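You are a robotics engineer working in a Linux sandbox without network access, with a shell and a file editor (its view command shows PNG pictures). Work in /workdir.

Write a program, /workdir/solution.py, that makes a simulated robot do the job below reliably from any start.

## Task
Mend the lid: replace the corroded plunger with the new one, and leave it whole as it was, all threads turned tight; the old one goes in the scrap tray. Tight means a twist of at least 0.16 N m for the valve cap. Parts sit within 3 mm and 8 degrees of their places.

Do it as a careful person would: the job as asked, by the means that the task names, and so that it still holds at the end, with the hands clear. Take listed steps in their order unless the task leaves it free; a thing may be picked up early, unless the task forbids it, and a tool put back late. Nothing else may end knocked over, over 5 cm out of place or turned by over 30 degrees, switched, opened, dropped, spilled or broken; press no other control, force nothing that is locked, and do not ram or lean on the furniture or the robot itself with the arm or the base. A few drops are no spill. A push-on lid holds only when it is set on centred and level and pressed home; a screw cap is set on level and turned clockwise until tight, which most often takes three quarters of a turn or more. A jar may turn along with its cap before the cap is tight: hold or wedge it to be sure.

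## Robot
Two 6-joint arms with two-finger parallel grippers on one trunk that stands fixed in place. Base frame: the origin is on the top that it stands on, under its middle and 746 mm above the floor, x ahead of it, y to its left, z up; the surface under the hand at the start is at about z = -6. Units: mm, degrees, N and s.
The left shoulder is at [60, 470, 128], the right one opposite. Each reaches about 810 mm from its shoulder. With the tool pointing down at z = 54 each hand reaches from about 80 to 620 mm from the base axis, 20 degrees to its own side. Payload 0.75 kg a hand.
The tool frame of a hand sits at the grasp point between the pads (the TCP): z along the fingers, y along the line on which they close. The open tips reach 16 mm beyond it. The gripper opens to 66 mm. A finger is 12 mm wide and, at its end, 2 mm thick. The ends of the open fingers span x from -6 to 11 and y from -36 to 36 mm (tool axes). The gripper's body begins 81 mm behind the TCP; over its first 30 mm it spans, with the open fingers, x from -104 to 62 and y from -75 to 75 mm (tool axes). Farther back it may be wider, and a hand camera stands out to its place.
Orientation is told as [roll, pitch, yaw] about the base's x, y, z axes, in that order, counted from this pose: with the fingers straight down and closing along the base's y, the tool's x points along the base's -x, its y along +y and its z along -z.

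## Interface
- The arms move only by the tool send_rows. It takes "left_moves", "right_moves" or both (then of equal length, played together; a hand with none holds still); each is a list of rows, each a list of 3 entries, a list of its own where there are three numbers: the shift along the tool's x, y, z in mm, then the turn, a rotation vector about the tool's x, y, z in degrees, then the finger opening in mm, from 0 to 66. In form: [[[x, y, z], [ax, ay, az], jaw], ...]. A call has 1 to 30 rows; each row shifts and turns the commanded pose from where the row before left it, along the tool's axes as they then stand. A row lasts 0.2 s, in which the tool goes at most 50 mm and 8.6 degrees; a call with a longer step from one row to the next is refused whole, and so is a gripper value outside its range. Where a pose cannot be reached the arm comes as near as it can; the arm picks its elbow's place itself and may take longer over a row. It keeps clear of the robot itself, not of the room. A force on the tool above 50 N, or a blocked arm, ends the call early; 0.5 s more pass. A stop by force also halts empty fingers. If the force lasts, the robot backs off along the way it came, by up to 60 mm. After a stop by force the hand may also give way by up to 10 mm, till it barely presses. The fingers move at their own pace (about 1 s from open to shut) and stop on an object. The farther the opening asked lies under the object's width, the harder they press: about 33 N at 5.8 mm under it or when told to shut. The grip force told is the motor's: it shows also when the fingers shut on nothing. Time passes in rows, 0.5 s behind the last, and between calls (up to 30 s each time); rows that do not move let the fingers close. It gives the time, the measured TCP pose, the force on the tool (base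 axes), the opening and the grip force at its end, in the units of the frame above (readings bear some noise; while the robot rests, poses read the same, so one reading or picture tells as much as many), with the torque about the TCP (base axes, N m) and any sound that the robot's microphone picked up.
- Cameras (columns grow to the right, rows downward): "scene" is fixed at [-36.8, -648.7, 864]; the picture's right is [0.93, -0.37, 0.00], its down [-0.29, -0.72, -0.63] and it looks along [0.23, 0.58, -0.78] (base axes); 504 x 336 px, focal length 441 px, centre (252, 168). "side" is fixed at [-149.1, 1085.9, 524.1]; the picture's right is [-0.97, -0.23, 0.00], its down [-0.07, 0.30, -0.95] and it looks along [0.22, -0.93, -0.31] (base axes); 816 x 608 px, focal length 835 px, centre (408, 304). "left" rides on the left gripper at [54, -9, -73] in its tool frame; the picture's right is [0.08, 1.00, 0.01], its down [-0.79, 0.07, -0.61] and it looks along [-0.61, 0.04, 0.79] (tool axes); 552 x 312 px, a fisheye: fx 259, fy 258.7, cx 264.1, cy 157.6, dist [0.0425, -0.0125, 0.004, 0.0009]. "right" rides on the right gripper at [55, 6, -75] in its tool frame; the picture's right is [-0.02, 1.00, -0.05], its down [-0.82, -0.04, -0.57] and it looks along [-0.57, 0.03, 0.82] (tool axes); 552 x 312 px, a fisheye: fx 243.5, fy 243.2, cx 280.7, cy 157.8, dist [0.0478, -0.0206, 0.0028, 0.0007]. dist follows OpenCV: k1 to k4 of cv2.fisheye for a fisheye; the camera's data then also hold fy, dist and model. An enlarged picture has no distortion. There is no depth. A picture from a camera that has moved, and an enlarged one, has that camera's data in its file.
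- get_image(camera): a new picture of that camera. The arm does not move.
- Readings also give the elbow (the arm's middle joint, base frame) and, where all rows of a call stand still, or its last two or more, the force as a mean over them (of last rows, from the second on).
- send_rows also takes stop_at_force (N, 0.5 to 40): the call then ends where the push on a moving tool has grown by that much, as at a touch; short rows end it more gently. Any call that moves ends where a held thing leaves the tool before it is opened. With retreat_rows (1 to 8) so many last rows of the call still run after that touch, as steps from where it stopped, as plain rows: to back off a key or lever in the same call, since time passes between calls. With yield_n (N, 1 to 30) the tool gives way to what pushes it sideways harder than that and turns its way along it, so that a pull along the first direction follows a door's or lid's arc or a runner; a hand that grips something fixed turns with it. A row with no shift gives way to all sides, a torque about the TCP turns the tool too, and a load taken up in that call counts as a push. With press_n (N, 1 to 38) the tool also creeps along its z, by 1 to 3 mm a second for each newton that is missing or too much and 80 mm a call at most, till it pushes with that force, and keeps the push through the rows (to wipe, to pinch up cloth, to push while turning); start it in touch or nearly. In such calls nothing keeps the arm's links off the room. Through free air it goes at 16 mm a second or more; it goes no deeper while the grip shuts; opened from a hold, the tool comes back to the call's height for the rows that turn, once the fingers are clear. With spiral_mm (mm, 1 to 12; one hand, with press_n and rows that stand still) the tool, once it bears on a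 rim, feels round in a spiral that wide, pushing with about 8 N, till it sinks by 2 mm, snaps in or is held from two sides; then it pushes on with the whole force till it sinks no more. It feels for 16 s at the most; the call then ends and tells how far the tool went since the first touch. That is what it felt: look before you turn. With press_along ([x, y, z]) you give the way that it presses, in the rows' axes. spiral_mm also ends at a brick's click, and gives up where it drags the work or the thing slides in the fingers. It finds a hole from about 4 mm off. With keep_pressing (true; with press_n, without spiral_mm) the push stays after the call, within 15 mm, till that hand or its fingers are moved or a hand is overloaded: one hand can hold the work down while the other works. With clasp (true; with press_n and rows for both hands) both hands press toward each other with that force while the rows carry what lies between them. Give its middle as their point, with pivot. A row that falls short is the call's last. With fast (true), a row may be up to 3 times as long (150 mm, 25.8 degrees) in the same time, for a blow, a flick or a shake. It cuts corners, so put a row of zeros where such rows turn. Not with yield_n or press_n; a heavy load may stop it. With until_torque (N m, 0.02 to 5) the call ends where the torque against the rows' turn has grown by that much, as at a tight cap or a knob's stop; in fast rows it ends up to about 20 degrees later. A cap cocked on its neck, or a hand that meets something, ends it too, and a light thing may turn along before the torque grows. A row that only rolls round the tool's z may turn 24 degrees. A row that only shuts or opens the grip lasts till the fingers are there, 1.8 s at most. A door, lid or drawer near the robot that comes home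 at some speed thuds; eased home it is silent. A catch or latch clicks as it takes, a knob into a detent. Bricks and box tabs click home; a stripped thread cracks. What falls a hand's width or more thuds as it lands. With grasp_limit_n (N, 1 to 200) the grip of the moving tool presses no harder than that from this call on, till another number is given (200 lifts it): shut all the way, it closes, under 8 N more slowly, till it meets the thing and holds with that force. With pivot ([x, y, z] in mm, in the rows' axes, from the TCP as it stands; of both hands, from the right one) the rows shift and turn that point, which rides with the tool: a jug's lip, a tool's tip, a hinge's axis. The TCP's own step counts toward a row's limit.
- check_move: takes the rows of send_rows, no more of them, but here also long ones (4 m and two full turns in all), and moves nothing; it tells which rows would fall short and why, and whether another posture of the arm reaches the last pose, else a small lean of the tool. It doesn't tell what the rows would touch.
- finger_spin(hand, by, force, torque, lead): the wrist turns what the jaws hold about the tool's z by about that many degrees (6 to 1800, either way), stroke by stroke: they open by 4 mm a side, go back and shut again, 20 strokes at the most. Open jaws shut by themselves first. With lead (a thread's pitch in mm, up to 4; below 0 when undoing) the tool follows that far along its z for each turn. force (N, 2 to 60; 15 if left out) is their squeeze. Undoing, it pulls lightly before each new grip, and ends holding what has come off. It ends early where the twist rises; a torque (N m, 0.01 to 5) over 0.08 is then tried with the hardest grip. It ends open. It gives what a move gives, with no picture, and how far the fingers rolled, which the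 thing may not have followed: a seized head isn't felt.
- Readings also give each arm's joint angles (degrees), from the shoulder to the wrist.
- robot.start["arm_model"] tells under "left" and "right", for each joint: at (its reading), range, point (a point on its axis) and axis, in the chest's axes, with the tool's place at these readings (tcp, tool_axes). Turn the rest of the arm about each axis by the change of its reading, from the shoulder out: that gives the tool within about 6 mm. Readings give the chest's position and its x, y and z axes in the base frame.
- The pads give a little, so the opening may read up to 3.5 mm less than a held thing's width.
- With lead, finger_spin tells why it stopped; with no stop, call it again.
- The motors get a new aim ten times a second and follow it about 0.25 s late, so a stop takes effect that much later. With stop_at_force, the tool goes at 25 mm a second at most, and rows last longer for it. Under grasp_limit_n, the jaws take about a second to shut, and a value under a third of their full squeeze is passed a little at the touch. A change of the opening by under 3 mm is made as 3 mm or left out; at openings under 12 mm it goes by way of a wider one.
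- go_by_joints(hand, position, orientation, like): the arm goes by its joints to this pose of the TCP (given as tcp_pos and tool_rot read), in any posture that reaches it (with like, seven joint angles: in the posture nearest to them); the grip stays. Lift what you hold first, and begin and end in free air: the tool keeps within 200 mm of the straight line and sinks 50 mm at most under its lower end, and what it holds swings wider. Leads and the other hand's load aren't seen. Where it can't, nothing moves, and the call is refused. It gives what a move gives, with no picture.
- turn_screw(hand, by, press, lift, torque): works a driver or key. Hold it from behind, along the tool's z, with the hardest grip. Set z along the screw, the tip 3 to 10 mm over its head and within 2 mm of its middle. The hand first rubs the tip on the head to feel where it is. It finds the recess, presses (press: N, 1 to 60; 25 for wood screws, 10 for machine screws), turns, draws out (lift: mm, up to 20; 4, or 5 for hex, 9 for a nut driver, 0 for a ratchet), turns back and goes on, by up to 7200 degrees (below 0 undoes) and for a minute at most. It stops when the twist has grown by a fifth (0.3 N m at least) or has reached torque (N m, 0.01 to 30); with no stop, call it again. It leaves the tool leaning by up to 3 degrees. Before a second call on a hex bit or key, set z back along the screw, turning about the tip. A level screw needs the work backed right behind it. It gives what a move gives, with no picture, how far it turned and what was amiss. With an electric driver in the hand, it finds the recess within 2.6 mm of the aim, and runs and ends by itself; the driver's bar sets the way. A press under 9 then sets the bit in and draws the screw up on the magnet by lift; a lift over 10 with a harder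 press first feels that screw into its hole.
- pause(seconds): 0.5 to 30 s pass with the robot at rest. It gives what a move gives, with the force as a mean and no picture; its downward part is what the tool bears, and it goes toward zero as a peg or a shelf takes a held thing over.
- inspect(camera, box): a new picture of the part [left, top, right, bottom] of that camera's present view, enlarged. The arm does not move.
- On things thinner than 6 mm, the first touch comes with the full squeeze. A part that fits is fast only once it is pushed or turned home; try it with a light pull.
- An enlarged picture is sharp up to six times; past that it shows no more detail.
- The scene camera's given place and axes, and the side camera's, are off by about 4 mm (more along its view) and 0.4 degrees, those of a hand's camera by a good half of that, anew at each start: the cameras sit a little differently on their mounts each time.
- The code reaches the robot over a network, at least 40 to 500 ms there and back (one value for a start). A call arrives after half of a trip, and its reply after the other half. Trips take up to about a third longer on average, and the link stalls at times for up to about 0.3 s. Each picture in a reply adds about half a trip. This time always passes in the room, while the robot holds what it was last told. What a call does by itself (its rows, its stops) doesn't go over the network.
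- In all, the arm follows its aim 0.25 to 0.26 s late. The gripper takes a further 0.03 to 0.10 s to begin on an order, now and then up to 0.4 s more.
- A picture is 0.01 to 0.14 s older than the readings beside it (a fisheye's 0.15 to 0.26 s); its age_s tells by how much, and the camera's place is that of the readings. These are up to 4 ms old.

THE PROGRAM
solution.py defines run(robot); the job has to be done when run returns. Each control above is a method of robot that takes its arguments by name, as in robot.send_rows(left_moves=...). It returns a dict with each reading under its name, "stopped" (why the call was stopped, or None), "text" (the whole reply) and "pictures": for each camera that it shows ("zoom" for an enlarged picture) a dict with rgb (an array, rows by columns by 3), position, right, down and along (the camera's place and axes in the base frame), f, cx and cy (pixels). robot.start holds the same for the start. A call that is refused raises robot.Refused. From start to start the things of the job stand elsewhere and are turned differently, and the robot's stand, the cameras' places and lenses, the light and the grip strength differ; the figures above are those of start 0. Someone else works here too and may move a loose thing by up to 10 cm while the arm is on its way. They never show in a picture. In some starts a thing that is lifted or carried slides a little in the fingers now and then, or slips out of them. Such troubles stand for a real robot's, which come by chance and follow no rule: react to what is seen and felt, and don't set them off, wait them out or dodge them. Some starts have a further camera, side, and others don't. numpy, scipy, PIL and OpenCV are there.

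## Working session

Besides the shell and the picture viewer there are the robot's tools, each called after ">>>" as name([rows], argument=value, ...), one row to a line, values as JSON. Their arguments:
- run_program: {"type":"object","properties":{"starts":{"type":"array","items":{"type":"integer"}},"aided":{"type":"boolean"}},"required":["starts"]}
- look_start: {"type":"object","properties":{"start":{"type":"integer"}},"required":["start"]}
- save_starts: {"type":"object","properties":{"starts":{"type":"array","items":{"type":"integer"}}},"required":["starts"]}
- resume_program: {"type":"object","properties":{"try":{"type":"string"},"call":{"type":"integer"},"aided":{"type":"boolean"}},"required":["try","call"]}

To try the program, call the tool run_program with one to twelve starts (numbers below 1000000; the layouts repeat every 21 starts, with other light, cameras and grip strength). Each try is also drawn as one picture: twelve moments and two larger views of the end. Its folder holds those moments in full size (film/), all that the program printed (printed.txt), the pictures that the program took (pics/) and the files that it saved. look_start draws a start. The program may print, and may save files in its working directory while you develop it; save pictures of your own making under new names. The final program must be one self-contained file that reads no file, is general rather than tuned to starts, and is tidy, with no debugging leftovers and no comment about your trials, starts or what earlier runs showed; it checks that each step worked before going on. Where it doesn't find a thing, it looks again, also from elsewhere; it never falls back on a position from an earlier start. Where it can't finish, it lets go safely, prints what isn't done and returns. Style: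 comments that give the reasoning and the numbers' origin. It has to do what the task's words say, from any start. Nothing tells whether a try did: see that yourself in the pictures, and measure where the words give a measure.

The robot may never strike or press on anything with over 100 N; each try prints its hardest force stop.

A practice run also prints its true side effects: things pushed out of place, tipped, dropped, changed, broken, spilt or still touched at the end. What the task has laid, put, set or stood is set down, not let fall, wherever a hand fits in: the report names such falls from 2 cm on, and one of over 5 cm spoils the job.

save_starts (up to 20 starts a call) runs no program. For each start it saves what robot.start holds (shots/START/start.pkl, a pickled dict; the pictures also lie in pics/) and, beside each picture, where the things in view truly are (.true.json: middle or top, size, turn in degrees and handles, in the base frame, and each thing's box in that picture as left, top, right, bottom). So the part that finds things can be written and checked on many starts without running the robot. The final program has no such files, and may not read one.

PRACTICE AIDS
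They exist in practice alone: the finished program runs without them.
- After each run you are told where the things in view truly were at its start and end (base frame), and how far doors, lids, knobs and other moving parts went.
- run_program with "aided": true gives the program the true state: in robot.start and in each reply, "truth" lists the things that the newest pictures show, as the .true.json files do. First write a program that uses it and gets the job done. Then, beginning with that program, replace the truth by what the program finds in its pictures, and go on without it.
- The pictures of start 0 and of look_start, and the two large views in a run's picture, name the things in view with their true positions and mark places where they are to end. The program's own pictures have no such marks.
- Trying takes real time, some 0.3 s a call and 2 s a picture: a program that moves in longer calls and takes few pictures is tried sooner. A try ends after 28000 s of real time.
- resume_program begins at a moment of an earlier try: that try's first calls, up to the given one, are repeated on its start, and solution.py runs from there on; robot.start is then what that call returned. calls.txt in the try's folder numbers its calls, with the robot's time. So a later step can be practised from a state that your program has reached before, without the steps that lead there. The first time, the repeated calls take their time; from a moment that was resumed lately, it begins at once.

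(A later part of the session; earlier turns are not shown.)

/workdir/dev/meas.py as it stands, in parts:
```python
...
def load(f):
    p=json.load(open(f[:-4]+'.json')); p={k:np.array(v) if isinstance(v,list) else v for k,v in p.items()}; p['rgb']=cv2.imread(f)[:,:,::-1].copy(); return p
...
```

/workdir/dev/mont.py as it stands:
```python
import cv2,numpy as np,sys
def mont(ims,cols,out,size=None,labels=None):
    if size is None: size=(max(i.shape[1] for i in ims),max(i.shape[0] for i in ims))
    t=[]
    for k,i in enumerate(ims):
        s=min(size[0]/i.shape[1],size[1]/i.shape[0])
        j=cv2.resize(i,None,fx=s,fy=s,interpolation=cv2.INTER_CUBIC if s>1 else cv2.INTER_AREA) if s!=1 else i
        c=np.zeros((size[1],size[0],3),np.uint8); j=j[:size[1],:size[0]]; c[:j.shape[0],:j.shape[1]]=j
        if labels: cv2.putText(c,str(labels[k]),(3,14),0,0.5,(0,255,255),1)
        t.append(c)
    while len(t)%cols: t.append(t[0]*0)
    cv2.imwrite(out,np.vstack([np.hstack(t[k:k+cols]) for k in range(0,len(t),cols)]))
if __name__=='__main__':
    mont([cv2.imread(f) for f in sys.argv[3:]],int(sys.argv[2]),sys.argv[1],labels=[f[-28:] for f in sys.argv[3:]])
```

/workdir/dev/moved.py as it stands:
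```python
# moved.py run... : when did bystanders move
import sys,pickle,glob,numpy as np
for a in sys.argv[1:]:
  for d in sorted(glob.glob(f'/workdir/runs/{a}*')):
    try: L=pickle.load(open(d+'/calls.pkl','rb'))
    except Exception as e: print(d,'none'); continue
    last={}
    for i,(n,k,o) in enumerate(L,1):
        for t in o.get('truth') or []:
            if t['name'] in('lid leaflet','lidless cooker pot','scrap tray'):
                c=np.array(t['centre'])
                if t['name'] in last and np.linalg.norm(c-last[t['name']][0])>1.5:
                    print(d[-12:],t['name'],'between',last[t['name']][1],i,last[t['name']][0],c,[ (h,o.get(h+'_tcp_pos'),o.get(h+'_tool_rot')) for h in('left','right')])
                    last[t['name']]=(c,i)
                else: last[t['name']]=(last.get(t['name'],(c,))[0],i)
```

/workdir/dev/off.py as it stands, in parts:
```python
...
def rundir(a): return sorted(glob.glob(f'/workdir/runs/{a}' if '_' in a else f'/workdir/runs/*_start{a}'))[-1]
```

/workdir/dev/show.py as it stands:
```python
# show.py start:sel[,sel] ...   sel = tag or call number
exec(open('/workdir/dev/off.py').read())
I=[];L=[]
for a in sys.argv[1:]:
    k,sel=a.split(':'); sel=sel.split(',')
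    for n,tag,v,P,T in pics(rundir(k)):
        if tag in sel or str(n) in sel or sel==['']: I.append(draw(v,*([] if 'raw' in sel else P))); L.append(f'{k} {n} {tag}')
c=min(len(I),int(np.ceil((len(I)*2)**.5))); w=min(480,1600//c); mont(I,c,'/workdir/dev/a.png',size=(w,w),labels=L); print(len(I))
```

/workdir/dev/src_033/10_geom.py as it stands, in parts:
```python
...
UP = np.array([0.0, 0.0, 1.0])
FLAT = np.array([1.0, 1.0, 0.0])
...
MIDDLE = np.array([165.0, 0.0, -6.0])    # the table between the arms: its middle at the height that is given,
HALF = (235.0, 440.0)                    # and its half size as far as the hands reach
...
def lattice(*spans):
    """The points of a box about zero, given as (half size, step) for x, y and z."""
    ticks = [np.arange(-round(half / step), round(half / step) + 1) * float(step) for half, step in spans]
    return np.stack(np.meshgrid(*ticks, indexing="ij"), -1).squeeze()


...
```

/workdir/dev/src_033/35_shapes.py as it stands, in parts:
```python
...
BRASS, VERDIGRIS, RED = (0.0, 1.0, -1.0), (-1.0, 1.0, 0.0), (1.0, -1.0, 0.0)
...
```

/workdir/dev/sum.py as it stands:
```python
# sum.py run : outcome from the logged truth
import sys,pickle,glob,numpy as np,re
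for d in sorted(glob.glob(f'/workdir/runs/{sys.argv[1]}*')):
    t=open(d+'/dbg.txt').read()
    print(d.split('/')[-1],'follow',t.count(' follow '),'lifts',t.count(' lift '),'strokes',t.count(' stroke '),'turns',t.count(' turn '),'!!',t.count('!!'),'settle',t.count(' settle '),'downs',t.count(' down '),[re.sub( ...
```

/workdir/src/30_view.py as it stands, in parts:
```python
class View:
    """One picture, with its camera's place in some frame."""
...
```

>>> run_program(starts=[42,72,30,44,45,46,47,48,49,52,53,55], aided=true)

```text
start 42: the program ran to its end; ended at 878 s after 604 calls; force stops 0; side effects: none; picture: runs/034_start42/film.png
truly, at the start (base frame, mm): aluminium cooker lid middle [164.0, -56.0, 12.0], turned -86.0 degrees; vent weight middle [162.0, -23.0, 27.0], turned -86.0 degrees; new plunger middle [41.0, 125.0, 6.0], turned -52.0 degrees; valve cap middle [167.0, -90.0, 33.0], turned -86.0 degrees; scrap top [50.0, -191.0, -2.0], turned -105.0 degrees; lidless cooker pot middle [359.0, -479.0, 77.0], turned -134.0 degrees; lid leaflet middle [440.0, 33.0, 118.0], turned -95.0 degrees; scrap tray middle [50.0, -191.0, 5.0], turned -105.0 degrees
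truly, at the end (base frame, mm): aluminium cooker lid middle [160.0, -61.0, 12.0], turned -88.0 degrees; vent weight middle [158.0, -28.0, 27.0], turned -88.0 degrees; new plunger middle [161.0, -95.0, 31.0], turned 45.0 degrees; valve cap middle [161.0, -95.0, 33.0], turned 158.0 degrees; corroded plunger middle [52.0, -191.0, 10.0], turned -79.0 degrees; scrap top [50.0, -191.0, -2.0], turned -105.0 degrees; lidless cooker pot middle [359.0, -479.0, 77.0], turned -134.0 degrees; scrap tray middle [50.0, -191.0, 5.0], turned -105.0 degrees
Done: the new plunger is in, the valve cap is tight, and the corroded plunger is in the scrap tray.

start 72: the program ran to its end; ended at 842 s after 541 calls; force stops 0; side effects: none; picture: runs/034_start72/film.png
truly, at the start (base frame, mm): aluminium cooker lid middle [132.0, 182.0, 18.0], turned -69.0 degrees; vent weight middle [118.0, 218.0, 34.0], turned -69.0 degrees; new plunger middle [14.0, 322.0, 11.0], turned 72.0 degrees; valve cap middle [146.0, 146.0, 41.0], turned -69.0 degrees; scrap top [217.0, 10.0, 0.0], turned -81.0 degrees; scrap tray middle [217.0, 10.0, 7.0], turned -81.0 degrees; lid leaflet middle [387.0, 245.0, 137.0], turned -76.0 degrees; lidless cooker pot middle [494.0, -342.0, 76.0], turned -125.0 degrees
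truly, at the end (base frame, mm): aluminium cooker lid middle [128.0, 179.0, 18.0], turned -72.0 degrees; vent weight middle [116.0, 215.0, 34.0], turned -70.0 degrees; new plunger middle [139.0, 142.0, 39.0], turned 32.0 degrees; valve cap middle [140.0, 142.0, 41.0], turned 106.0 degrees; corroded plunger middle [227.0, 15.0, 14.0], turned -78.0 degrees; scrap top [218.0, 9.0, 0.0], turned -81.0 degrees; lid leaflet middle [387.0, 245.0, 137.0], turned -76.0 degrees; lidless cooker pot middle [494.0, -342.0, 76.0], turned -125.0 degrees
Done: the new plunger is in, the valve cap is tight, and the corroded plunger is in the scrap tray.

start 30: the program ran to its end; ended at 731 s after 535 calls; force stops 0; side effects: none; picture: runs/034_start30/film.png
truly, at the start (base frame, mm): aluminium cooker lid middle [132.0, 182.0, 18.0], turned -69.0 degrees; vent weight middle [118.0, 218.0, 34.0], turned -69.0 degrees; new plunger middle [14.0, 322.0, 11.0], turned 72.0 degrees; valve cap middle [146.0, 146.0, 41.0], turned -69.0 degrees; scrap top [217.0, 10.0, 0.0], turned -81.0 degrees; lidless cooker pot middle [494.0, -342.0, 76.0], turned -125.0 degrees; lid leaflet middle [387.0, 245.0, 137.0], turned -76.0 degrees
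truly, at the end (base frame, mm): aluminium cooker lid middle [136.0, 181.0, 18.0], turned -68.0 degrees; vent weight middle [121.0, 216.0, 34.0], turned -68.0 degrees; new plunger middle [150.0, 145.0, 39.0], turned 43.0 degrees; valve cap middle [150.0, 145.0, 41.0], turned 65.0 degrees; corroded plunger middle [223.0, 13.0, 14.0], turned -55.0 degrees; scrap top [217.0, 10.0, 0.0], turned -81.0 degrees; lid leaflet middle [387.0, 245.0, 137.0], turned -76.0 degrees; lidless cooker pot middle [494.0, -342.0, 76.0], turned -125.0 degrees
Done: the new plunger is in, the valve cap is tight, and the corroded plunger is in the scrap tray.

start 44: the program ran to its end; ended at 754 s after 599 calls; force stops 0; side effects: none; picture: runs/034_start44/film.png
truly, at the start (base frame, mm): aluminium cooker lid middle [190.0, 63.0, 14.0], turned -97.0 degrees; vent weight middle [195.0, 99.0, 30.0], turned -97.0 degrees; new plunger middle [223.0, 215.0, 7.0], turned -101.0 degrees; valve cap middle [186.0, 26.0, 37.0], turned 116.0 degrees; scrap top [67.0, -163.0, -3.0], turned -103.0 degrees; lid leaflet middle [438.0, 39.0, 135.0], turned -110.0 degrees; scrap tray middle [67.0, -163.0, 4.0], turned -103.0 degrees; lidless cooker pot middle [376.0, -412.0, 77.0], turned -80.0 degrees
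truly, at the end (base frame, mm): aluminium cooker lid middle [194.0, 47.0, 14.0], turned -100.0 degrees; vent weight middle [200.0, 83.0, 30.0], turned -99.0 degrees; new plunger middle [188.0, 11.0, 34.0], turned -29.0 degrees; valve cap middle [188.0, 10.0, 36.0], turned 58.0 degrees; corroded plunger middle [69.0, -158.0, 11.0], turned -98.0 degrees; scrap top [67.0, -163.0, -3.0], turned -103.0 degrees; lidless cooker pot middle [376.0, -412.0, 77.0], turned -80.0 degrees; scrap tray middle [67.0, -163.0, 4.0], turned -103.0 degrees
Done: the new plunger is in, the valve cap is tight, and the corroded plunger is in the scrap tray.

start 45: the program ran to its end; ended at 859 s after 572 calls; force stops 0; side effects: none; picture: runs/034_start45/film.png
truly, at the start (base frame, mm): aluminium cooker lid middle [145.0, -26.0, 12.0], turned -73.0 degrees; vent weight middle [135.0, 6.0, 26.0], turned -73.0 degrees; new plunger middle [91.0, 174.0, 6.0], turned -53.0 degrees; valve cap middle [155.0, -58.0, 32.0], turned -73.0 degrees; scrap top [167.0, -206.0, -2.0], turned -85.0 degrees; lid leaflet middle [426.0, 29.0, 129.0], turned -76.0 degrees; lidless cooker pot middle [475.0, -449.0, 75.0], turned -24.0 degrees; scrap tray middle [167.0, -206.0, 5.0], turned -85.0 degrees
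truly, at the end (base frame, mm): aluminium cooker lid middle [147.0, -25.0, 12.0], turned -80.0 degrees; vent weight middle [141.0, 7.0, 26.0], turned -80.0 degrees; new plunger middle [154.0, -58.0, 30.0], turned -124.0 degrees; valve cap middle [153.0, -58.0, 32.0], turned -31.0 degrees; corroded plunger middle [173.0, -214.0, 10.0], turned -87.0 degrees; scrap top [167.0, -206.0, -2.0], turned -85.0 degrees; lidless cooker pot middle [475.0, -449.0, 75.0], turned -24.0 degrees; scrap tray middle [167.0, -206.0, 5.0], turned -85.0 degrees
Done: the new plunger is in, the valve cap is tight, and the corroded plunger is in the scrap tray.

start 46: the program ran to its end; ended at 970 s after 608 calls; force stops 0; side effects: none; picture: runs/034_start46/film.png
truly, at the start (base frame, mm): aluminium cooker lid middle [165.0, -47.0, 16.0], turned -127.0 degrees; vent weight middle [186.0, -20.0, 31.0], turned -127.0 degrees; new plunger middle [145.0, 274.0, 10.0], turned 168.0 degrees; valve cap middle [144.0, -75.0, 37.0], turned -65.0 degrees; scrap top [97.0, -249.0, 1.0], turned -96.0 degrees; lid leaflet middle [440.0, -63.0, 124.0], turned -108.0 degrees; scrap tray middle [97.0, -249.0, 8.0], turned -96.0 degrees; lidless cooker pot middle [405.0, -527.0, 73.0], turned -74.0 degrees
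truly, at the end (base frame, mm): aluminium cooker lid middle [169.0, -57.0, 16.0], turned -125.0 degrees; vent weight middle [189.0, -29.0, 31.0], turned -125.0 degrees; new plunger middle [149.0, -86.0, 35.0], turned -144.0 degrees; valve cap middle [149.0, -86.0, 37.0], turned -141.0 degrees; corroded plunger middle [97.0, -251.0, 14.0], turned -125.0 degrees; scrap top [98.0, -249.0, 1.0], turned -96.0 degrees; lidless cooker pot middle [405.0, -527.0, 73.0], turned -74.0 degrees; scrap tray middle [98.0, -249.0, 8.0], turned -96.0 degrees; lid leaflet middle [440.0, -63.0, 124.0], turned -108.0 degrees
Done: the new plunger is in, the valve cap is tight, and the corroded plunger is in the scrap tray.

start 47: the program ran to its end; ended at 834 s after 616 calls; force stops 0; side effects: none; picture: runs/034_start47/film.png
truly, at the start (base frame, mm): aluminium cooker lid middle [185.0, -20.0, 20.0], turned -52.0 degrees; vent weight middle [162.0, 11.0, 37.0], turned -52.0 degrees; new plunger middle [37.0, 203.0, 13.0], turned 3.0 degrees; valve cap middle [209.0, -51.0, 45.0], turned -123.0 degrees; scrap top [137.0, -199.0, 3.0], turned -92.0 degrees; lidless cooker pot middle [454.0, -377.0, 72.0], turned -69.0 degrees; lid leaflet middle [447.0, -33.0, 126.0], turned -100.0 degrees; scrap tray middle [137.0, -199.0, 10.0], turned -92.0 degrees
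truly, at the end (base frame, mm): aluminium cooker lid middle [182.0, -29.0, 20.0], turned -55.0 degrees; vent weight middle [160.0, 4.0, 37.0], turned -55.0 degrees; new plunger middle [204.0, -61.0, 41.0], turned -138.0 degrees; valve cap middle [204.0, -61.0, 43.0], turned 28.0 degrees; corroded plunger middle [141.0, -198.0, 17.0], turned -62.0 degrees; scrap top [137.0, -199.0, 3.0], turned -92.0 degrees; lidless cooker pot middle [454.0, -377.0, 72.0], turned -69.0 degrees; scrap tray middle [137.0, -199.0, 10.0], turned -92.0 degrees
Done: the new plunger is in, the valve cap is tight, and the corroded plunger is in the scrap tray.

start 48: the program ran to its end; ended at 789 s after 583 calls; force stops 0; side effects: none; picture: runs/034_start48/film.png
truly, at the start (base frame, mm): aluminium cooker lid middle [172.0, 63.0, 20.0], turned -80.0 degrees; vent weight middle [166.0, 100.0, 36.0], turned -80.0 degrees; new plunger middle [34.0, 163.0, 13.0], turned 103.0 degrees; valve cap middle [179.0, 27.0, 43.0], turned -172.0 degrees; scrap top [156.0, -189.0, 4.0], turned -90.0 degrees; lid leaflet middle [420.0, 64.0, 133.0], turned -87.0 degrees; scrap tray middle [156.0, -189.0, 11.0], turned -90.0 degrees; lidless cooker pot middle [490.0, -281.0, 78.0], turned -27.0 degrees
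truly, at the end (base frame, mm): aluminium cooker lid middle [169.0, 59.0, 20.0], turned -84.0 degrees; vent weight middle [165.0, 95.0, 36.0], turned -84.0 degrees; new plunger middle [173.0, 21.0, 40.0], turned 24.0 degrees; valve cap middle [173.0, 22.0, 42.0], turned -119.0 degrees; corroded plunger middle [159.0, -199.0, 17.0], turned -83.0 degrees; scrap top [157.0, -187.0, 4.0], turned -90.0 degrees; lidless cooker pot middle [490.0, -281.0, 78.0], turned -27.0 degrees; scrap tray middle [157.0, -187.0, 11.0], turned -90.0 degrees; lid leaflet middle [420.0, 64.0, 133.0], turned -87.0 degrees
Done: the new plunger is in, the valve cap is tight, and the corroded plunger is in the scrap tray.

start 49: the program ran to its end; ended at 990 s after 787 calls; force stops 0; side effects: none; picture: runs/034_start49/film.png
truly, at the start (base frame, mm): aluminium cooker lid middle [164.0, 31.0, 21.0], turned -114.0 degrees; vent weight middle [179.0, 65.0, 37.0], turned -114.0 degrees; new plunger middle [228.0, 222.0, 14.0], turned -162.0 degrees; valve cap middle [148.0, -4.0, 44.0], turned -114.0 degrees; scrap top [205.0, -185.0, 4.0], turned -83.0 degrees; lid leaflet middle [416.0, 195.0, 132.0], turned -74.0 degrees; scrap tray middle [205.0, -185.0, 10.0], turned -83.0 degrees; lidless cooker pot middle [475.0, -373.0, 74.0], turned -51.0 degrees
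truly, at the end (base frame, mm): aluminium cooker lid middle [161.0, 24.0, 21.0], turned -115.0 degrees; vent weight middle [177.0, 58.0, 37.0], turned -115.0 degrees; new plunger middle [146.0, -11.0, 41.0], turned 24.0 degrees; valve cap middle [145.0, -11.0, 44.0], turned 26.0 degrees; corroded plunger middle [215.0, -184.0, 18.0], turned -106.0 degrees; scrap top [205.0, -185.0, 4.0], turned -83.0 degrees; lidless cooker pot middle [475.0, -373.0, 74.0], turned -51.0 degrees; lid leaflet middle [416.0, 195.0, 132.0], turned -74.0 degrees; scrap tray middle [205.0, -185.0, 10.0], turned -83.0 degrees
Trying again: the valve cap is not where it was
Done: the new plunger is in, the valve cap is tight, and the corroded plunger is in the scrap tray.

start 52: the program ran to its end; ended at 802 s after 548 calls; force stops 0; side effects: none; picture: runs/034_start52/film.png
truly, at the start (base frame, mm): aluminium cooker lid middle [199.0, -66.0, 19.0], turned -132.0 degrees; vent weight middle [222.0, -40.0, 33.0], turned -132.0 degrees; new plunger middle [256.0, 58.0, 12.0], turned 128.0 degrees; valve cap middle [176.0, -92.0, 40.0], turned 148.0 degrees; scrap top [133.0, -298.0, 4.0], turned -93.0 degrees; lid leaflet middle [454.0, -88.0, 122.0], turned -96.0 degrees; scrap tray middle [133.0, -298.0, 11.0], turned -93.0 degrees; lidless cooker pot middle [519.0, -485.0, 83.0], turned -86.0 degrees
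truly, at the end (base frame, mm): aluminium cooker lid middle [201.0, -69.0, 19.0], turned -131.0 degrees; vent weight middle [223.0, -43.0, 33.0], turned -131.0 degrees; new plunger middle [179.0, -95.0, 37.0], turned 130.0 degrees; valve cap middle [178.0, -95.0, 39.0], turned 8.0 degrees; corroded plunger middle [139.0, -292.0, 17.0], turned -126.0 degrees; scrap top [133.0, -298.0, 4.0], turned -93.0 degrees; scrap tray middle [133.0, -298.0, 11.0], turned -93.0 degrees; lidless cooker pot middle [519.0, -485.0, 83.0], turned -86.0 degrees; lid leaflet middle [454.0, -88.0, 122.0], turned -96.0 degrees
Done: the new plunger is in, the valve cap is tight, and the corroded plunger is in the scrap tray.

start 53: the program ran to its end; ended at 837 s after 551 calls; force stops 0; side effects: none; picture: runs/034_start53/film.png
truly, at the start (base frame, mm): aluminium cooker lid middle [213.0, 19.0, 13.0], turned -136.0 degrees; vent weight middle [239.0, 44.0, 29.0], turned -136.0 degrees; new plunger middle [115.0, 149.0, 6.0], turned 97.0 degrees; valve cap middle [187.0, -6.0, 35.0], turned -8.0 degrees; scrap top [148.0, -198.0, -3.0], turned -96.0 degrees; lid leaflet middle [502.0, 103.0, 127.0], turned -83.0 degrees; scrap tray middle [148.0, -198.0, 4.0], turned -96.0 degrees; lidless cooker pot middle [486.0, -434.0, 70.0], turned -91.0 degrees
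truly, at the end (base frame, mm): aluminium cooker lid middle [214.0, 6.0, 13.0], turned -134.0 degrees; vent weight middle [239.0, 32.0, 29.0], turned -134.0 degrees; new plunger middle [189.0, -20.0, 33.0], turned 151.0 degrees; valve cap middle [189.0, -20.0, 35.0], turned 111.0 degrees; corroded plunger middle [160.0, -187.0, 11.0], turned -142.0 degrees; scrap top [148.0, -198.0, -3.0], turned -96.0 degrees; lidless cooker pot middle [486.0, -434.0, 70.0], turned -91.0 degrees; scrap tray middle [148.0, -198.0, 4.0], turned -96.0 degrees; lid leaflet middle [502.0, 103.0, 127.0], turned -83.0 degrees
Done: the new plunger is in, the valve cap is tight, and the corroded plunger is in the scrap tray.

start 55: the program ran to its end; ended at 737 s after 510 calls; force stops 0; side effects: none; picture: runs/034_start55/film.png
truly, at the start (base frame, mm): aluminium cooker lid middle [179.0, 93.0, 11.0], turned -38.0 degrees; vent weight middle [151.0, 115.0, 27.0], turned -38.0 degrees; new plunger middle [85.0, 287.0, 5.0], turned 2.0 degrees; valve cap middle [208.0, 71.0, 33.0], turned -38.0 degrees; scrap top [166.0, -203.0, -5.0], turned -92.0 degrees; lid leaflet middle [457.0, 42.0, 119.0], turned -81.0 degrees; scrap tray middle [166.0, -203.0, 1.0], turned -92.0 degrees; lidless cooker pot middle [469.0, -308.0, 75.0], turned -104.0 degrees
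truly, at the end (base frame, mm): aluminium cooker lid middle [179.0, 84.0, 11.0], turned -44.0 degrees; vent weight middle [153.0, 109.0, 27.0], turned -44.0 degrees; new plunger middle [205.0, 58.0, 31.0], turned -149.0 degrees; valve cap middle [205.0, 59.0, 33.0], turned -69.0 degrees; corroded plunger middle [170.0, -202.0, 8.0], turned -39.0 degrees; scrap top [166.0, -202.0, -5.0], turned -92.0 degrees; lidless cooker pot middle [469.0, -308.0, 75.0], turned -104.0 degrees; scrap tray middle [166.0, -202.0, 1.0], turned -92.0 degrees
Done: the new plunger is in, the valve cap is tight, and the corroded plunger is in the scrap tray.
```

```bash
cd /workdir; grep -h misfit runs/034_*/dbg.txt | awk '{printf "%s ",$4}'; echo; python dev/sum.py 034 | cut -c1-200; python dev/moved.py 034 | cut -c1-200 | head -30; grep -h " lid_from" runs/034_*/dbg.txt | awk '{printf "%.2f\n",$4*($5-0.2)}' | sort -n | head -40 | tr '\n' ' '
```

```text
1.83 2.34 0.7 3.34 1.14 1.13 0.73 1.21 1.29 1.47 0.85 1.03 1.0 1.11 2.19 1.64 1.23 1.42 1.22 1.54 1.38 1.62 1.93 2.6 
034_start30 follow 0 lifts 2 strokes 5 turns 3 !! 0 settle 1 downs 2 ['0.1| 0.22, 0.23, 0.24, 0.41, 0.41']
034_start42 follow 0 lifts 2 strokes 11 turns 7 !! 0 settle 1 downs 2 ['0.12| 0.23, 0.02, 0.06, 0.38, 0.34']
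034_start44 follow 4 lifts 2 strokes 8 turns 7 !! 0 settle 2 downs 2 ['0.14| 0.05, 0.1, 0.19, 0.52, 0.62']
034_start45 follow 0 lifts 2 strokes 8 turns 5 !! 0 settle 2 downs 2 ['0.12| -0.04, 0.1, 0.06, 0.4, 0.51']
034_start46 follow 0 lifts 2 strokes 10 turns 10 !! 0 settle 1 downs 2 ['0.09| 0.21, 0.1, 0.25, 0.4, 0.53']
034_start47 follow 0 lifts 2 strokes 10 turns 8 !! 0 settle 6 downs 3 ['0.13| 0.24, 0.23, 0.24, 0.3, 0.31']
034_start48 follow 0 lifts 2 strokes 7 turns 6 !! 0 settle 2 downs 2 ['0.09| 0.18, 0.19, 0.25, 0.33, 0.49']
034_start49 follow 1 lifts 2 strokes 10 turns 8 !! 0 settle 6 downs 2 ['0.09| 0.07, 0.09, 0.18, 0.49, 0.66']
034_start52 follow 0 lifts 2 strokes 10 turns 7 !! 0 settle 1 downs 3 ['0.12|0.09, 0.1, 0.54, 0.69']
034_start53 follow 0 lifts 2 strokes 9 turns 7 !! 0 settle 0 downs 2 ['0.1| 0.21, 0.23, 0.28, 0.29, 0.43']
034_start55 follow 0 lifts 2 strokes 7 turns 5 !! 0 settle 1 downs 2 ['0.1| 0.19, 0.17, 0.16, 0.4, 0.41']
034_start72 follow 0 lifts 2 strokes 5 turns 3 !! 0 settle 2 downs 2 ['0.1| 0.24, 0.26, 0.31, 0.26, 0.31']
/034_start48 scrap tray between 207 208 [ 156. -189.   11.] [ 157. -187.   11.] [('left', [239.7, 419.3, 250.9], [0.5, -3.7, -0.4]), ('right', [152.5, -190.7, 37.5], [-0.8, -3.1, 97.5])]
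/034_start72 scrap tray between 207 208 [217.  10.   7.] [218.   8.   7.] [('left', [224.7, 16.4, 35.1], [0.8, -1.7, -158.1]), ('right', [242.0, -418.5, 248.4], [-2.5, -1.3, -4.7])]
0.05 0.07 0.08 0.11 0.32 0.36 0.40 0.40 0.41 0.42 0.43 0.43 0.43 0.43 0.44 0.44 0.44 0.45 0.45 0.46 0.46 0.46 0.46 0.46 0.46 0.47 0.47 0.48 0.48 0.48 0.48 0.48 0.48 0.49 0.49 0.49 0.50 0.50 0.50 0.51 
```

```bash
cd /workdir && grep -n -B14 -A22 "PRINT Trying" runs/034_start49/dbg.txt | cut -c1-230
```

```text
153-388 504s grip 12.9 14.57 [ 1.9  2.8 30.5] [ 0. -0. -1.] 
154-390 506s load [ 1.9  0.  30.5] -> [ 2.6  0.2 30.6] [ 0.6 -0.5] 0.73 [0.5 0.5 0.5 0.4 0.6 0.8 0.6 0.6 0.4 0.3 0.3] 
155-390 506s == new plunger in a hand 
156-395 516s lid 0.94 0.65 valve [139.7  -1.3  46.7] yaw -109.1 rise 0.0   T: N[160,-14,77] y27 t1
157-397 518s lid 0.87 0.72 valve [139.9  -0.3  46.6] yaw -109.3 rise 0.0   T: N[148,-6,67] y27 t1
158-398 518s load [ 2.6  0.2 30.6] -> [ 2.8  0.3 30.5] [ 0.1 -0.4] 0.75 [0.5 0.5 0.5 0.5 0.6 0.8 0.6 0.7 0.6 0.5 0.5] 
159-409 530s aligned [-0.3  0.3 -1. ]   T: N[146,-3,60] y27 t1
160-427 548s down [ 0.5 -1.9 -1.3]   T: L[160,30,21] y-112 t0 N[145,-5,42] y26 t2
161-431 552s lid 0.9 0.5 valve [144.2  -3.4  46.5] yaw -108.9 rise 0.0   T: L[165,29,21] y-112 t0 N[150,-6,41] y27 t0
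162-431 552s lid 0.9 0.66 valve [143.9  -3.5  46.3] yaw -109.2 rise 1.4 
163-431 552s == new plunger on the valve 
164-431 552s == valve cap on the table 
165-431 552s plan 2.2 right 0.0 0.0 
166-437 565s spot valve cap 0.0 [ 309.5 -141.3   18.8] [0. 0. 1.] level 1.7   T: C[318,-154,17] y99 t0
167:437 565s PRINT Trying again: the valve cap is not where it was 
168-439 568s == valve cap not found 
169-448 575s find valve cap 0.58 [ 342.2 -177.4   -6. ] [0.59, 0.61, 0.61] 
170-448 575s == valve cap on the table 
171-448 575s plan 1.7 right 0.0 0.0 
172-451 581s spot valve cap 0.94 [ 319.2 -159.9   18.5] [0. 0. 1.] level 1.7 
173-452 581s plan 1.8 right 0.0 0.0 
174-454 584s spot valve cap 0.93 [ 319.7 -159.5   18.3] [0. 0. 1.] level 1.7 
175-459 589s settle [-0.8  1.2  0.7] 
176-470 602s grip 28.4 28.66 [ 3.4 -0.8 32. ] [-0.  0. -1.] 
177-472 604s load [ 3.4 -0.  32. ] -> [ 3.3 -0.4 32.5] [-1.   1.2] 0.92 [0.4 0.4 0.4 0.5 0.6 0.7 0.5 0.5 0.4 0.2 0.1] 
178-472 604s == valve cap in a hand 
179-476 610s lid 0.98 0.79 valve [155.9 -13.3  43.4] yaw -111.0 rise 0.0   T: C[144,4,100] y170 t2
180-478 612s lid 0.88 0.8 valve [156.  -13.4  43.2] yaw -110.8 rise 0.0   T: C[152,-4,84] y170 t2
181-479 612s load [ 3.3 -0.4 32.5] -> [ 3.3 -0.4 32.3] [-0.7  1.1] 0.9 [0.3 0.3 0.3 0.4 0.6 0.9 0.5 0.3 0.3 0.2 0.1] 
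182-486 620s settle [-0.7 -1.3 -1. ] 
183-497 631s aligned [ 0.6 -0.1 -0.5]   T: C[151,-6,77] y170 t2
184-520 654s down [0.4 1.1 4.6]   T: L[165,31,21] y-111 t0 C[151,-5,49] y171 t0 N[152,-5,41] y28 t0
185-524 658s lid 0.9 0.44 valve [156.1 -12.   43.4] yaw -110.2 rise 0.0 
186-524 658s lid 0.9 0.83 valve [156.2 -12.2  43.1] yaw -110.1 rise 5.6 
187-524 658s == valve cap on the valve 
188-524 658s hold right (np.float64(10.0), np.float64(150.0)) 225 (np.float64(-136.25589991858777), 0.0, 45.0) 
189-531 676s lid 0.59 0.48 valve [164.1   5.4  33.7] yaw -111.1 rise 4.2 
```

```bash
cd /workdir && grep -n "spot valve cap\|spot for\| C\[[23]" runs/034_start49/dbg.txt | cut -c1-200; python dev/show.py 034_start49:437,451 
```

```text
82:164 243s spot for valve cap 2.75 (array([265.1, -79.9,  32.9]), 62.27779191471376) -0.79 
84:181 263s touch [ 1.2  0.9 -0.8]   T: L[160,32,21] y-112 t0 C[263,-72,17] y96 t1
85:185 268s spot valve cap 0.95 [266.2 -79.   18.9] [0. 0. 1.] level 1.7   T: C[263,-72,17] y96 t0
95:206 292s spot for corroded plunger 4.76 (array([ 126. , -297.4,   37.5]), 69.08673543334388) 0.44 
111:259 351s spot for corroded plunger 4.37 (array([ 125.8, -298.1,   35.1]), 69.08673543334388) 1.37 
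126:304 405s spot for corroded plunger 4.24 (array([ 126.2, -276.7,   35.5]), 71.12314380626762) 0.38 
166:437 565s spot valve cap 0.0 [ 309.5 -141.3   18.8] [0. 0. 1.] level 1.7   T: C[318,-154,17] y99 t0
172:451 581s spot valve cap 0.94 [ 319.2 -159.9   18.5] [0. 0. 1.] level 1.7 
174:454 584s spot valve cap 0.93 [ 319.7 -159.5   18.3] [0. 0. 1.] level 1.7 
2
```

View /workdir/dev/a.png

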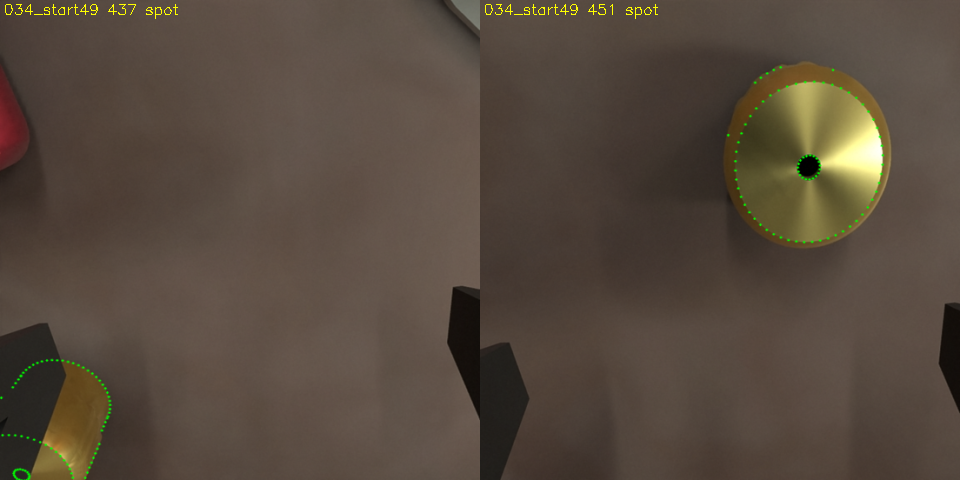

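```bash
cd /workdir && sed -n '1,4p;86,146p' runs/034_start49/dbg.txt | cut -c1-200
```

```text
12 15s lid_from 0.88 0.71 [153.   44.4  38.2] 1.0 
13 15s tray [ -39.  -156.9   -6. ] 
17 15s find new plunger 0.63 [248.8 209.9  -6. ] [0.81] 
17 15s == valve cap on the valve 
185 268s == valve cap on the table 
185 268s == corroded plunger on the valve 
190 273s lid 0.9 0.72 valve [151.1 -10.4  43.3] yaw -111.6 rise 0.0   T: O[145,-3,41] y-112 t0
190 273s round [-1.2  3.6 26. ] 
198 282s grip 13.2 14.49 [ 3.   0.7 35.2] [-0.  0. -1.] 
200 284s lift [0.  1.3 7.9] [0.5 1.3 0.7]   T: L[161,33,21] y-112 t0 O[146,-3,49] y-112 t1
202 287s load [ 3.  -0.  35.2] -> [ 3.   0.1 35.8] [-0.4 -0.1] 0.78 [0.3 0.3 0.4 0.4 0.6 0.8 0.6 0.6 0.5 0.4 0.3] 
202 287s == corroded plunger in a hand 
206 292s tray None   T: L[161,32,21] y-112 t0 O[-50,-152,86] y-132 t0
206 292s spot for corroded plunger 4.76 (array([ 126. , -297.4,   37.5]), 69.08673543334388) 0.44 
210 297s load [ 3.   0.1 35.8] -> [ 3.2  0.  35.7] [-0.6  0.1] 0.82 [0.5 0.6 0.5 0.6 0.7 0.9 0.7 0.5 0.4 0.3 0.3] 
222 309s touch [-0.5 -1.6 -1.1]   T: O[120,-295,14] y-113 t1
226 314s spot corroded plunger 0.9 [ 124.  -301.8   15.2] [0. 0. 1.] level 1.7   T: O[120,-295,14] y-113 t0
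230 321s tray [ -39.3 -156.2   -6. ] 
230 321s == corroded plunger on the table 
230 321s plan 2.3 right 60.0 0.0 
233 325s spot corroded plunger 0.92 [ 124.3 -302.    15. ] [0. 0. 1.] level 1.7 
234 325s in tray [ 212.  -185.7    1.7] [ 124.3 -302.    15. ] 0.0 36 
235 325s plan -0.7 right 60.0 0.0 
237 327s spot corroded plunger 0.89 [ 124.  -302.    15.2] [0. 0. 1.] level 1.7 
243 333s settle [0.3 1.2 0.1] 
253 344s grip 13.2 14.41 [ 3.2  1.2 32.3] [-0.  0. -1.] 
255 346s load [ 3.2 -0.  32.3] -> [ 2.8  0.1 33.3] [-1.4 -0.2] 0.81 [0.3 0.4 0.4 0.5 0.6 0.8 0.6 0.5 0.3 0.2 0.2] 
255 346s == corroded plunger in a hand 
259 351s tray None   T: O[-50,-150,89] y-124 t1
259 351s spot for corroded plunger 4.37 (array([ 125.8, -298.1,   35.1]), 69.08673543334388) 1.37 
263 356s load [ 2.8  0.1 33.3] -> [ 2.8  0.2 33.2] [-1.3 -0.3] 0.81 [0.4 0.5 0.5 0.5 0.6 0.9 0.7 0.6 0.4 0.3 0.3] 
276 370s touch [-0.7 -0.  -1.4]   T: O[120,-293,14] y-104 t0
280 375s spot corroded plunger 0.88 [ 124.  -300.5   15. ] [0. 0. 1.] level 1.7 
284 381s tray [ -39.3 -156.2   -6. ] 
284 381s == corroded plunger on the table 
284 381s plan 2.3 right 75.0 0.0 
287 387s spot corroded plunger 0.88 [ 124.1 -300.5   15.2] [0. 0. 1.] level 1.7 
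288 387s in tray [ 207.9 -180.     1.7] [ 124.1 -300.5   15.2] 0.0 36 
289 387s plan -0.7 right 75.0 0.0 
291 389s spot corroded plunger 0.91 [ 124.2 -300.4   15.3] [0. 0. 1.] level 1.7 
298 398s grip 13.2 14.59 [ 3.8  0.1 32.9] [-0.  0. -1.] 
300 399s load [ 3.8 -0.  32.9] -> [ 3.7  0.1 33.8] [-0.4 -0. ] 0.84 [0.4 0.4 0.5 0.5 0.7 0.8 0.7 0.6 0.4 0.3 0.2] 
300 399s == corroded plunger in a hand 
304 405s tray None   T: O[-51,-152,88] y-129 t1
304 405s spot for corroded plunger 4.24 (array([ 126.2, -276.7,   35.5]), 71.12314380626762) 0.38 
308 410s load [ 3.7  0.1 33.8] -> [ 3.7  0.  33.9] [-0.4 -0. ] 0.83 [0.5 0.6 0.6 0.5 0.6 0.9 0.7 0.5 0.4 0.3 0.3] 
320 423s touch [-0.1 -0.9 -1.5]   T: O[120,-274,14] y-108 t0
324 428s spot corroded plunger 0.88 [ 124.8 -281.4   15.3] [0. 0. 1.] level 1.7 
328 434s tray [ -39.3 -156.3   -6. ] 
328 434s == corroded plunger on the table 
328 434s plan 0.1 right 0.0 0.0 
331 438s spot corroded plunger 0.85 [ 124.7 -280.6   15.4] [0. 0. 1.] level 1.7 
332 438s in tray [ 225.7 -229.     1.7] [ 124.7 -280.6   15.4] 0.0 36 
333 438s plan 0.1 right 0.0 0.0 
335 441s spot corroded plunger 0.88 [ 124.6 -280.5   15.1] [-0.  0.  1.] level 1.7 
341 448s grip 12.9 14.48 [ 2.   0.4 33. ] [ 0. -0. -1.] 
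343 450s load [ 2.  0. 33.] -> [ 1.7 -0.  33.5] [0.2 0.2] 0.86 [0.4 0.5 0.4 0.6 0.7 0.9 0.6 0.5 0.4 0.2 0.1] 
343 450s == corroded plunger in a hand 
347 454s tray [ 231.8 -183.8    1.7]   T: O[-49,-149,90] y-107 t1
350 458s tray [ 220.6 -194.9    1.7]   T: O[227,-176,92] y-106 t0
352 460s tray [ 217.  -192.     1.7]   T: O[216,-187,92] y-106 t1
354 461s load [ 1.7 -0.  33.5] -> [ 1.7  0.  33.6] [0.1 0. ] 0.77 [0.5 0.5 0.4 0.6 0.6 0.8 0.6 0.5 0.3 0.2 0.2] 
367 475s touch [ 0.8  1.4 -1.4]   T: O[215,-184,18] y-107 t1
371 480s spot corroded plunger 0.54 [ 217.3 -190.1   18.8] [0. 0. 1.] level 1.7   T: O[215,-184,18] y-106 t0
372 480s in tray [ 216.2 -192.3    1.7] [ 217.3 -190.1   18.8] 1.0 36 
```

```bash
cd /workdir && cat > dev/n4.py <<'EOF'
exec(open('/workdir/dev/off.py').read())
I=[];L=[]
for a in sys.argv[1:]:
    st=pickle.load(open(rundir(a)+'/start.pkl','rb'))
    for c in ('scene','side'):
        if c not in st['pictures']: continue
        v=View(st['pictures'][c]); points = MIDDLE * FLAT + 6 * UP + lattice((HALF[0], 3), (HALF[1], 3), (0, 1))
        tones,seen=v.tones(points); r=tones@RED
        I.append(v.rgb[:,:,::-1].copy()); L.append(a+c)
        im=np.clip(np.exp(tones)-16,0,255).astype(np.uint8)[:,:,::-1]*seen[...,None]; I.append(im[::-1,::-1].copy()); L.append('')
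        im=np.stack([np.clip(r*255,0,255)]*2+[np.where(r>.37,255,np.clip(r*255,0,255))],-1).astype(np.uint8)*seen[...,None]; I.append(im[::-1,::-1].copy()); L.append('')
mont(I,3,'dev/a.png',size=(530,330),labels=L)
EOF
python dev/n4.py 034_start49
```

```text
(no output)
```

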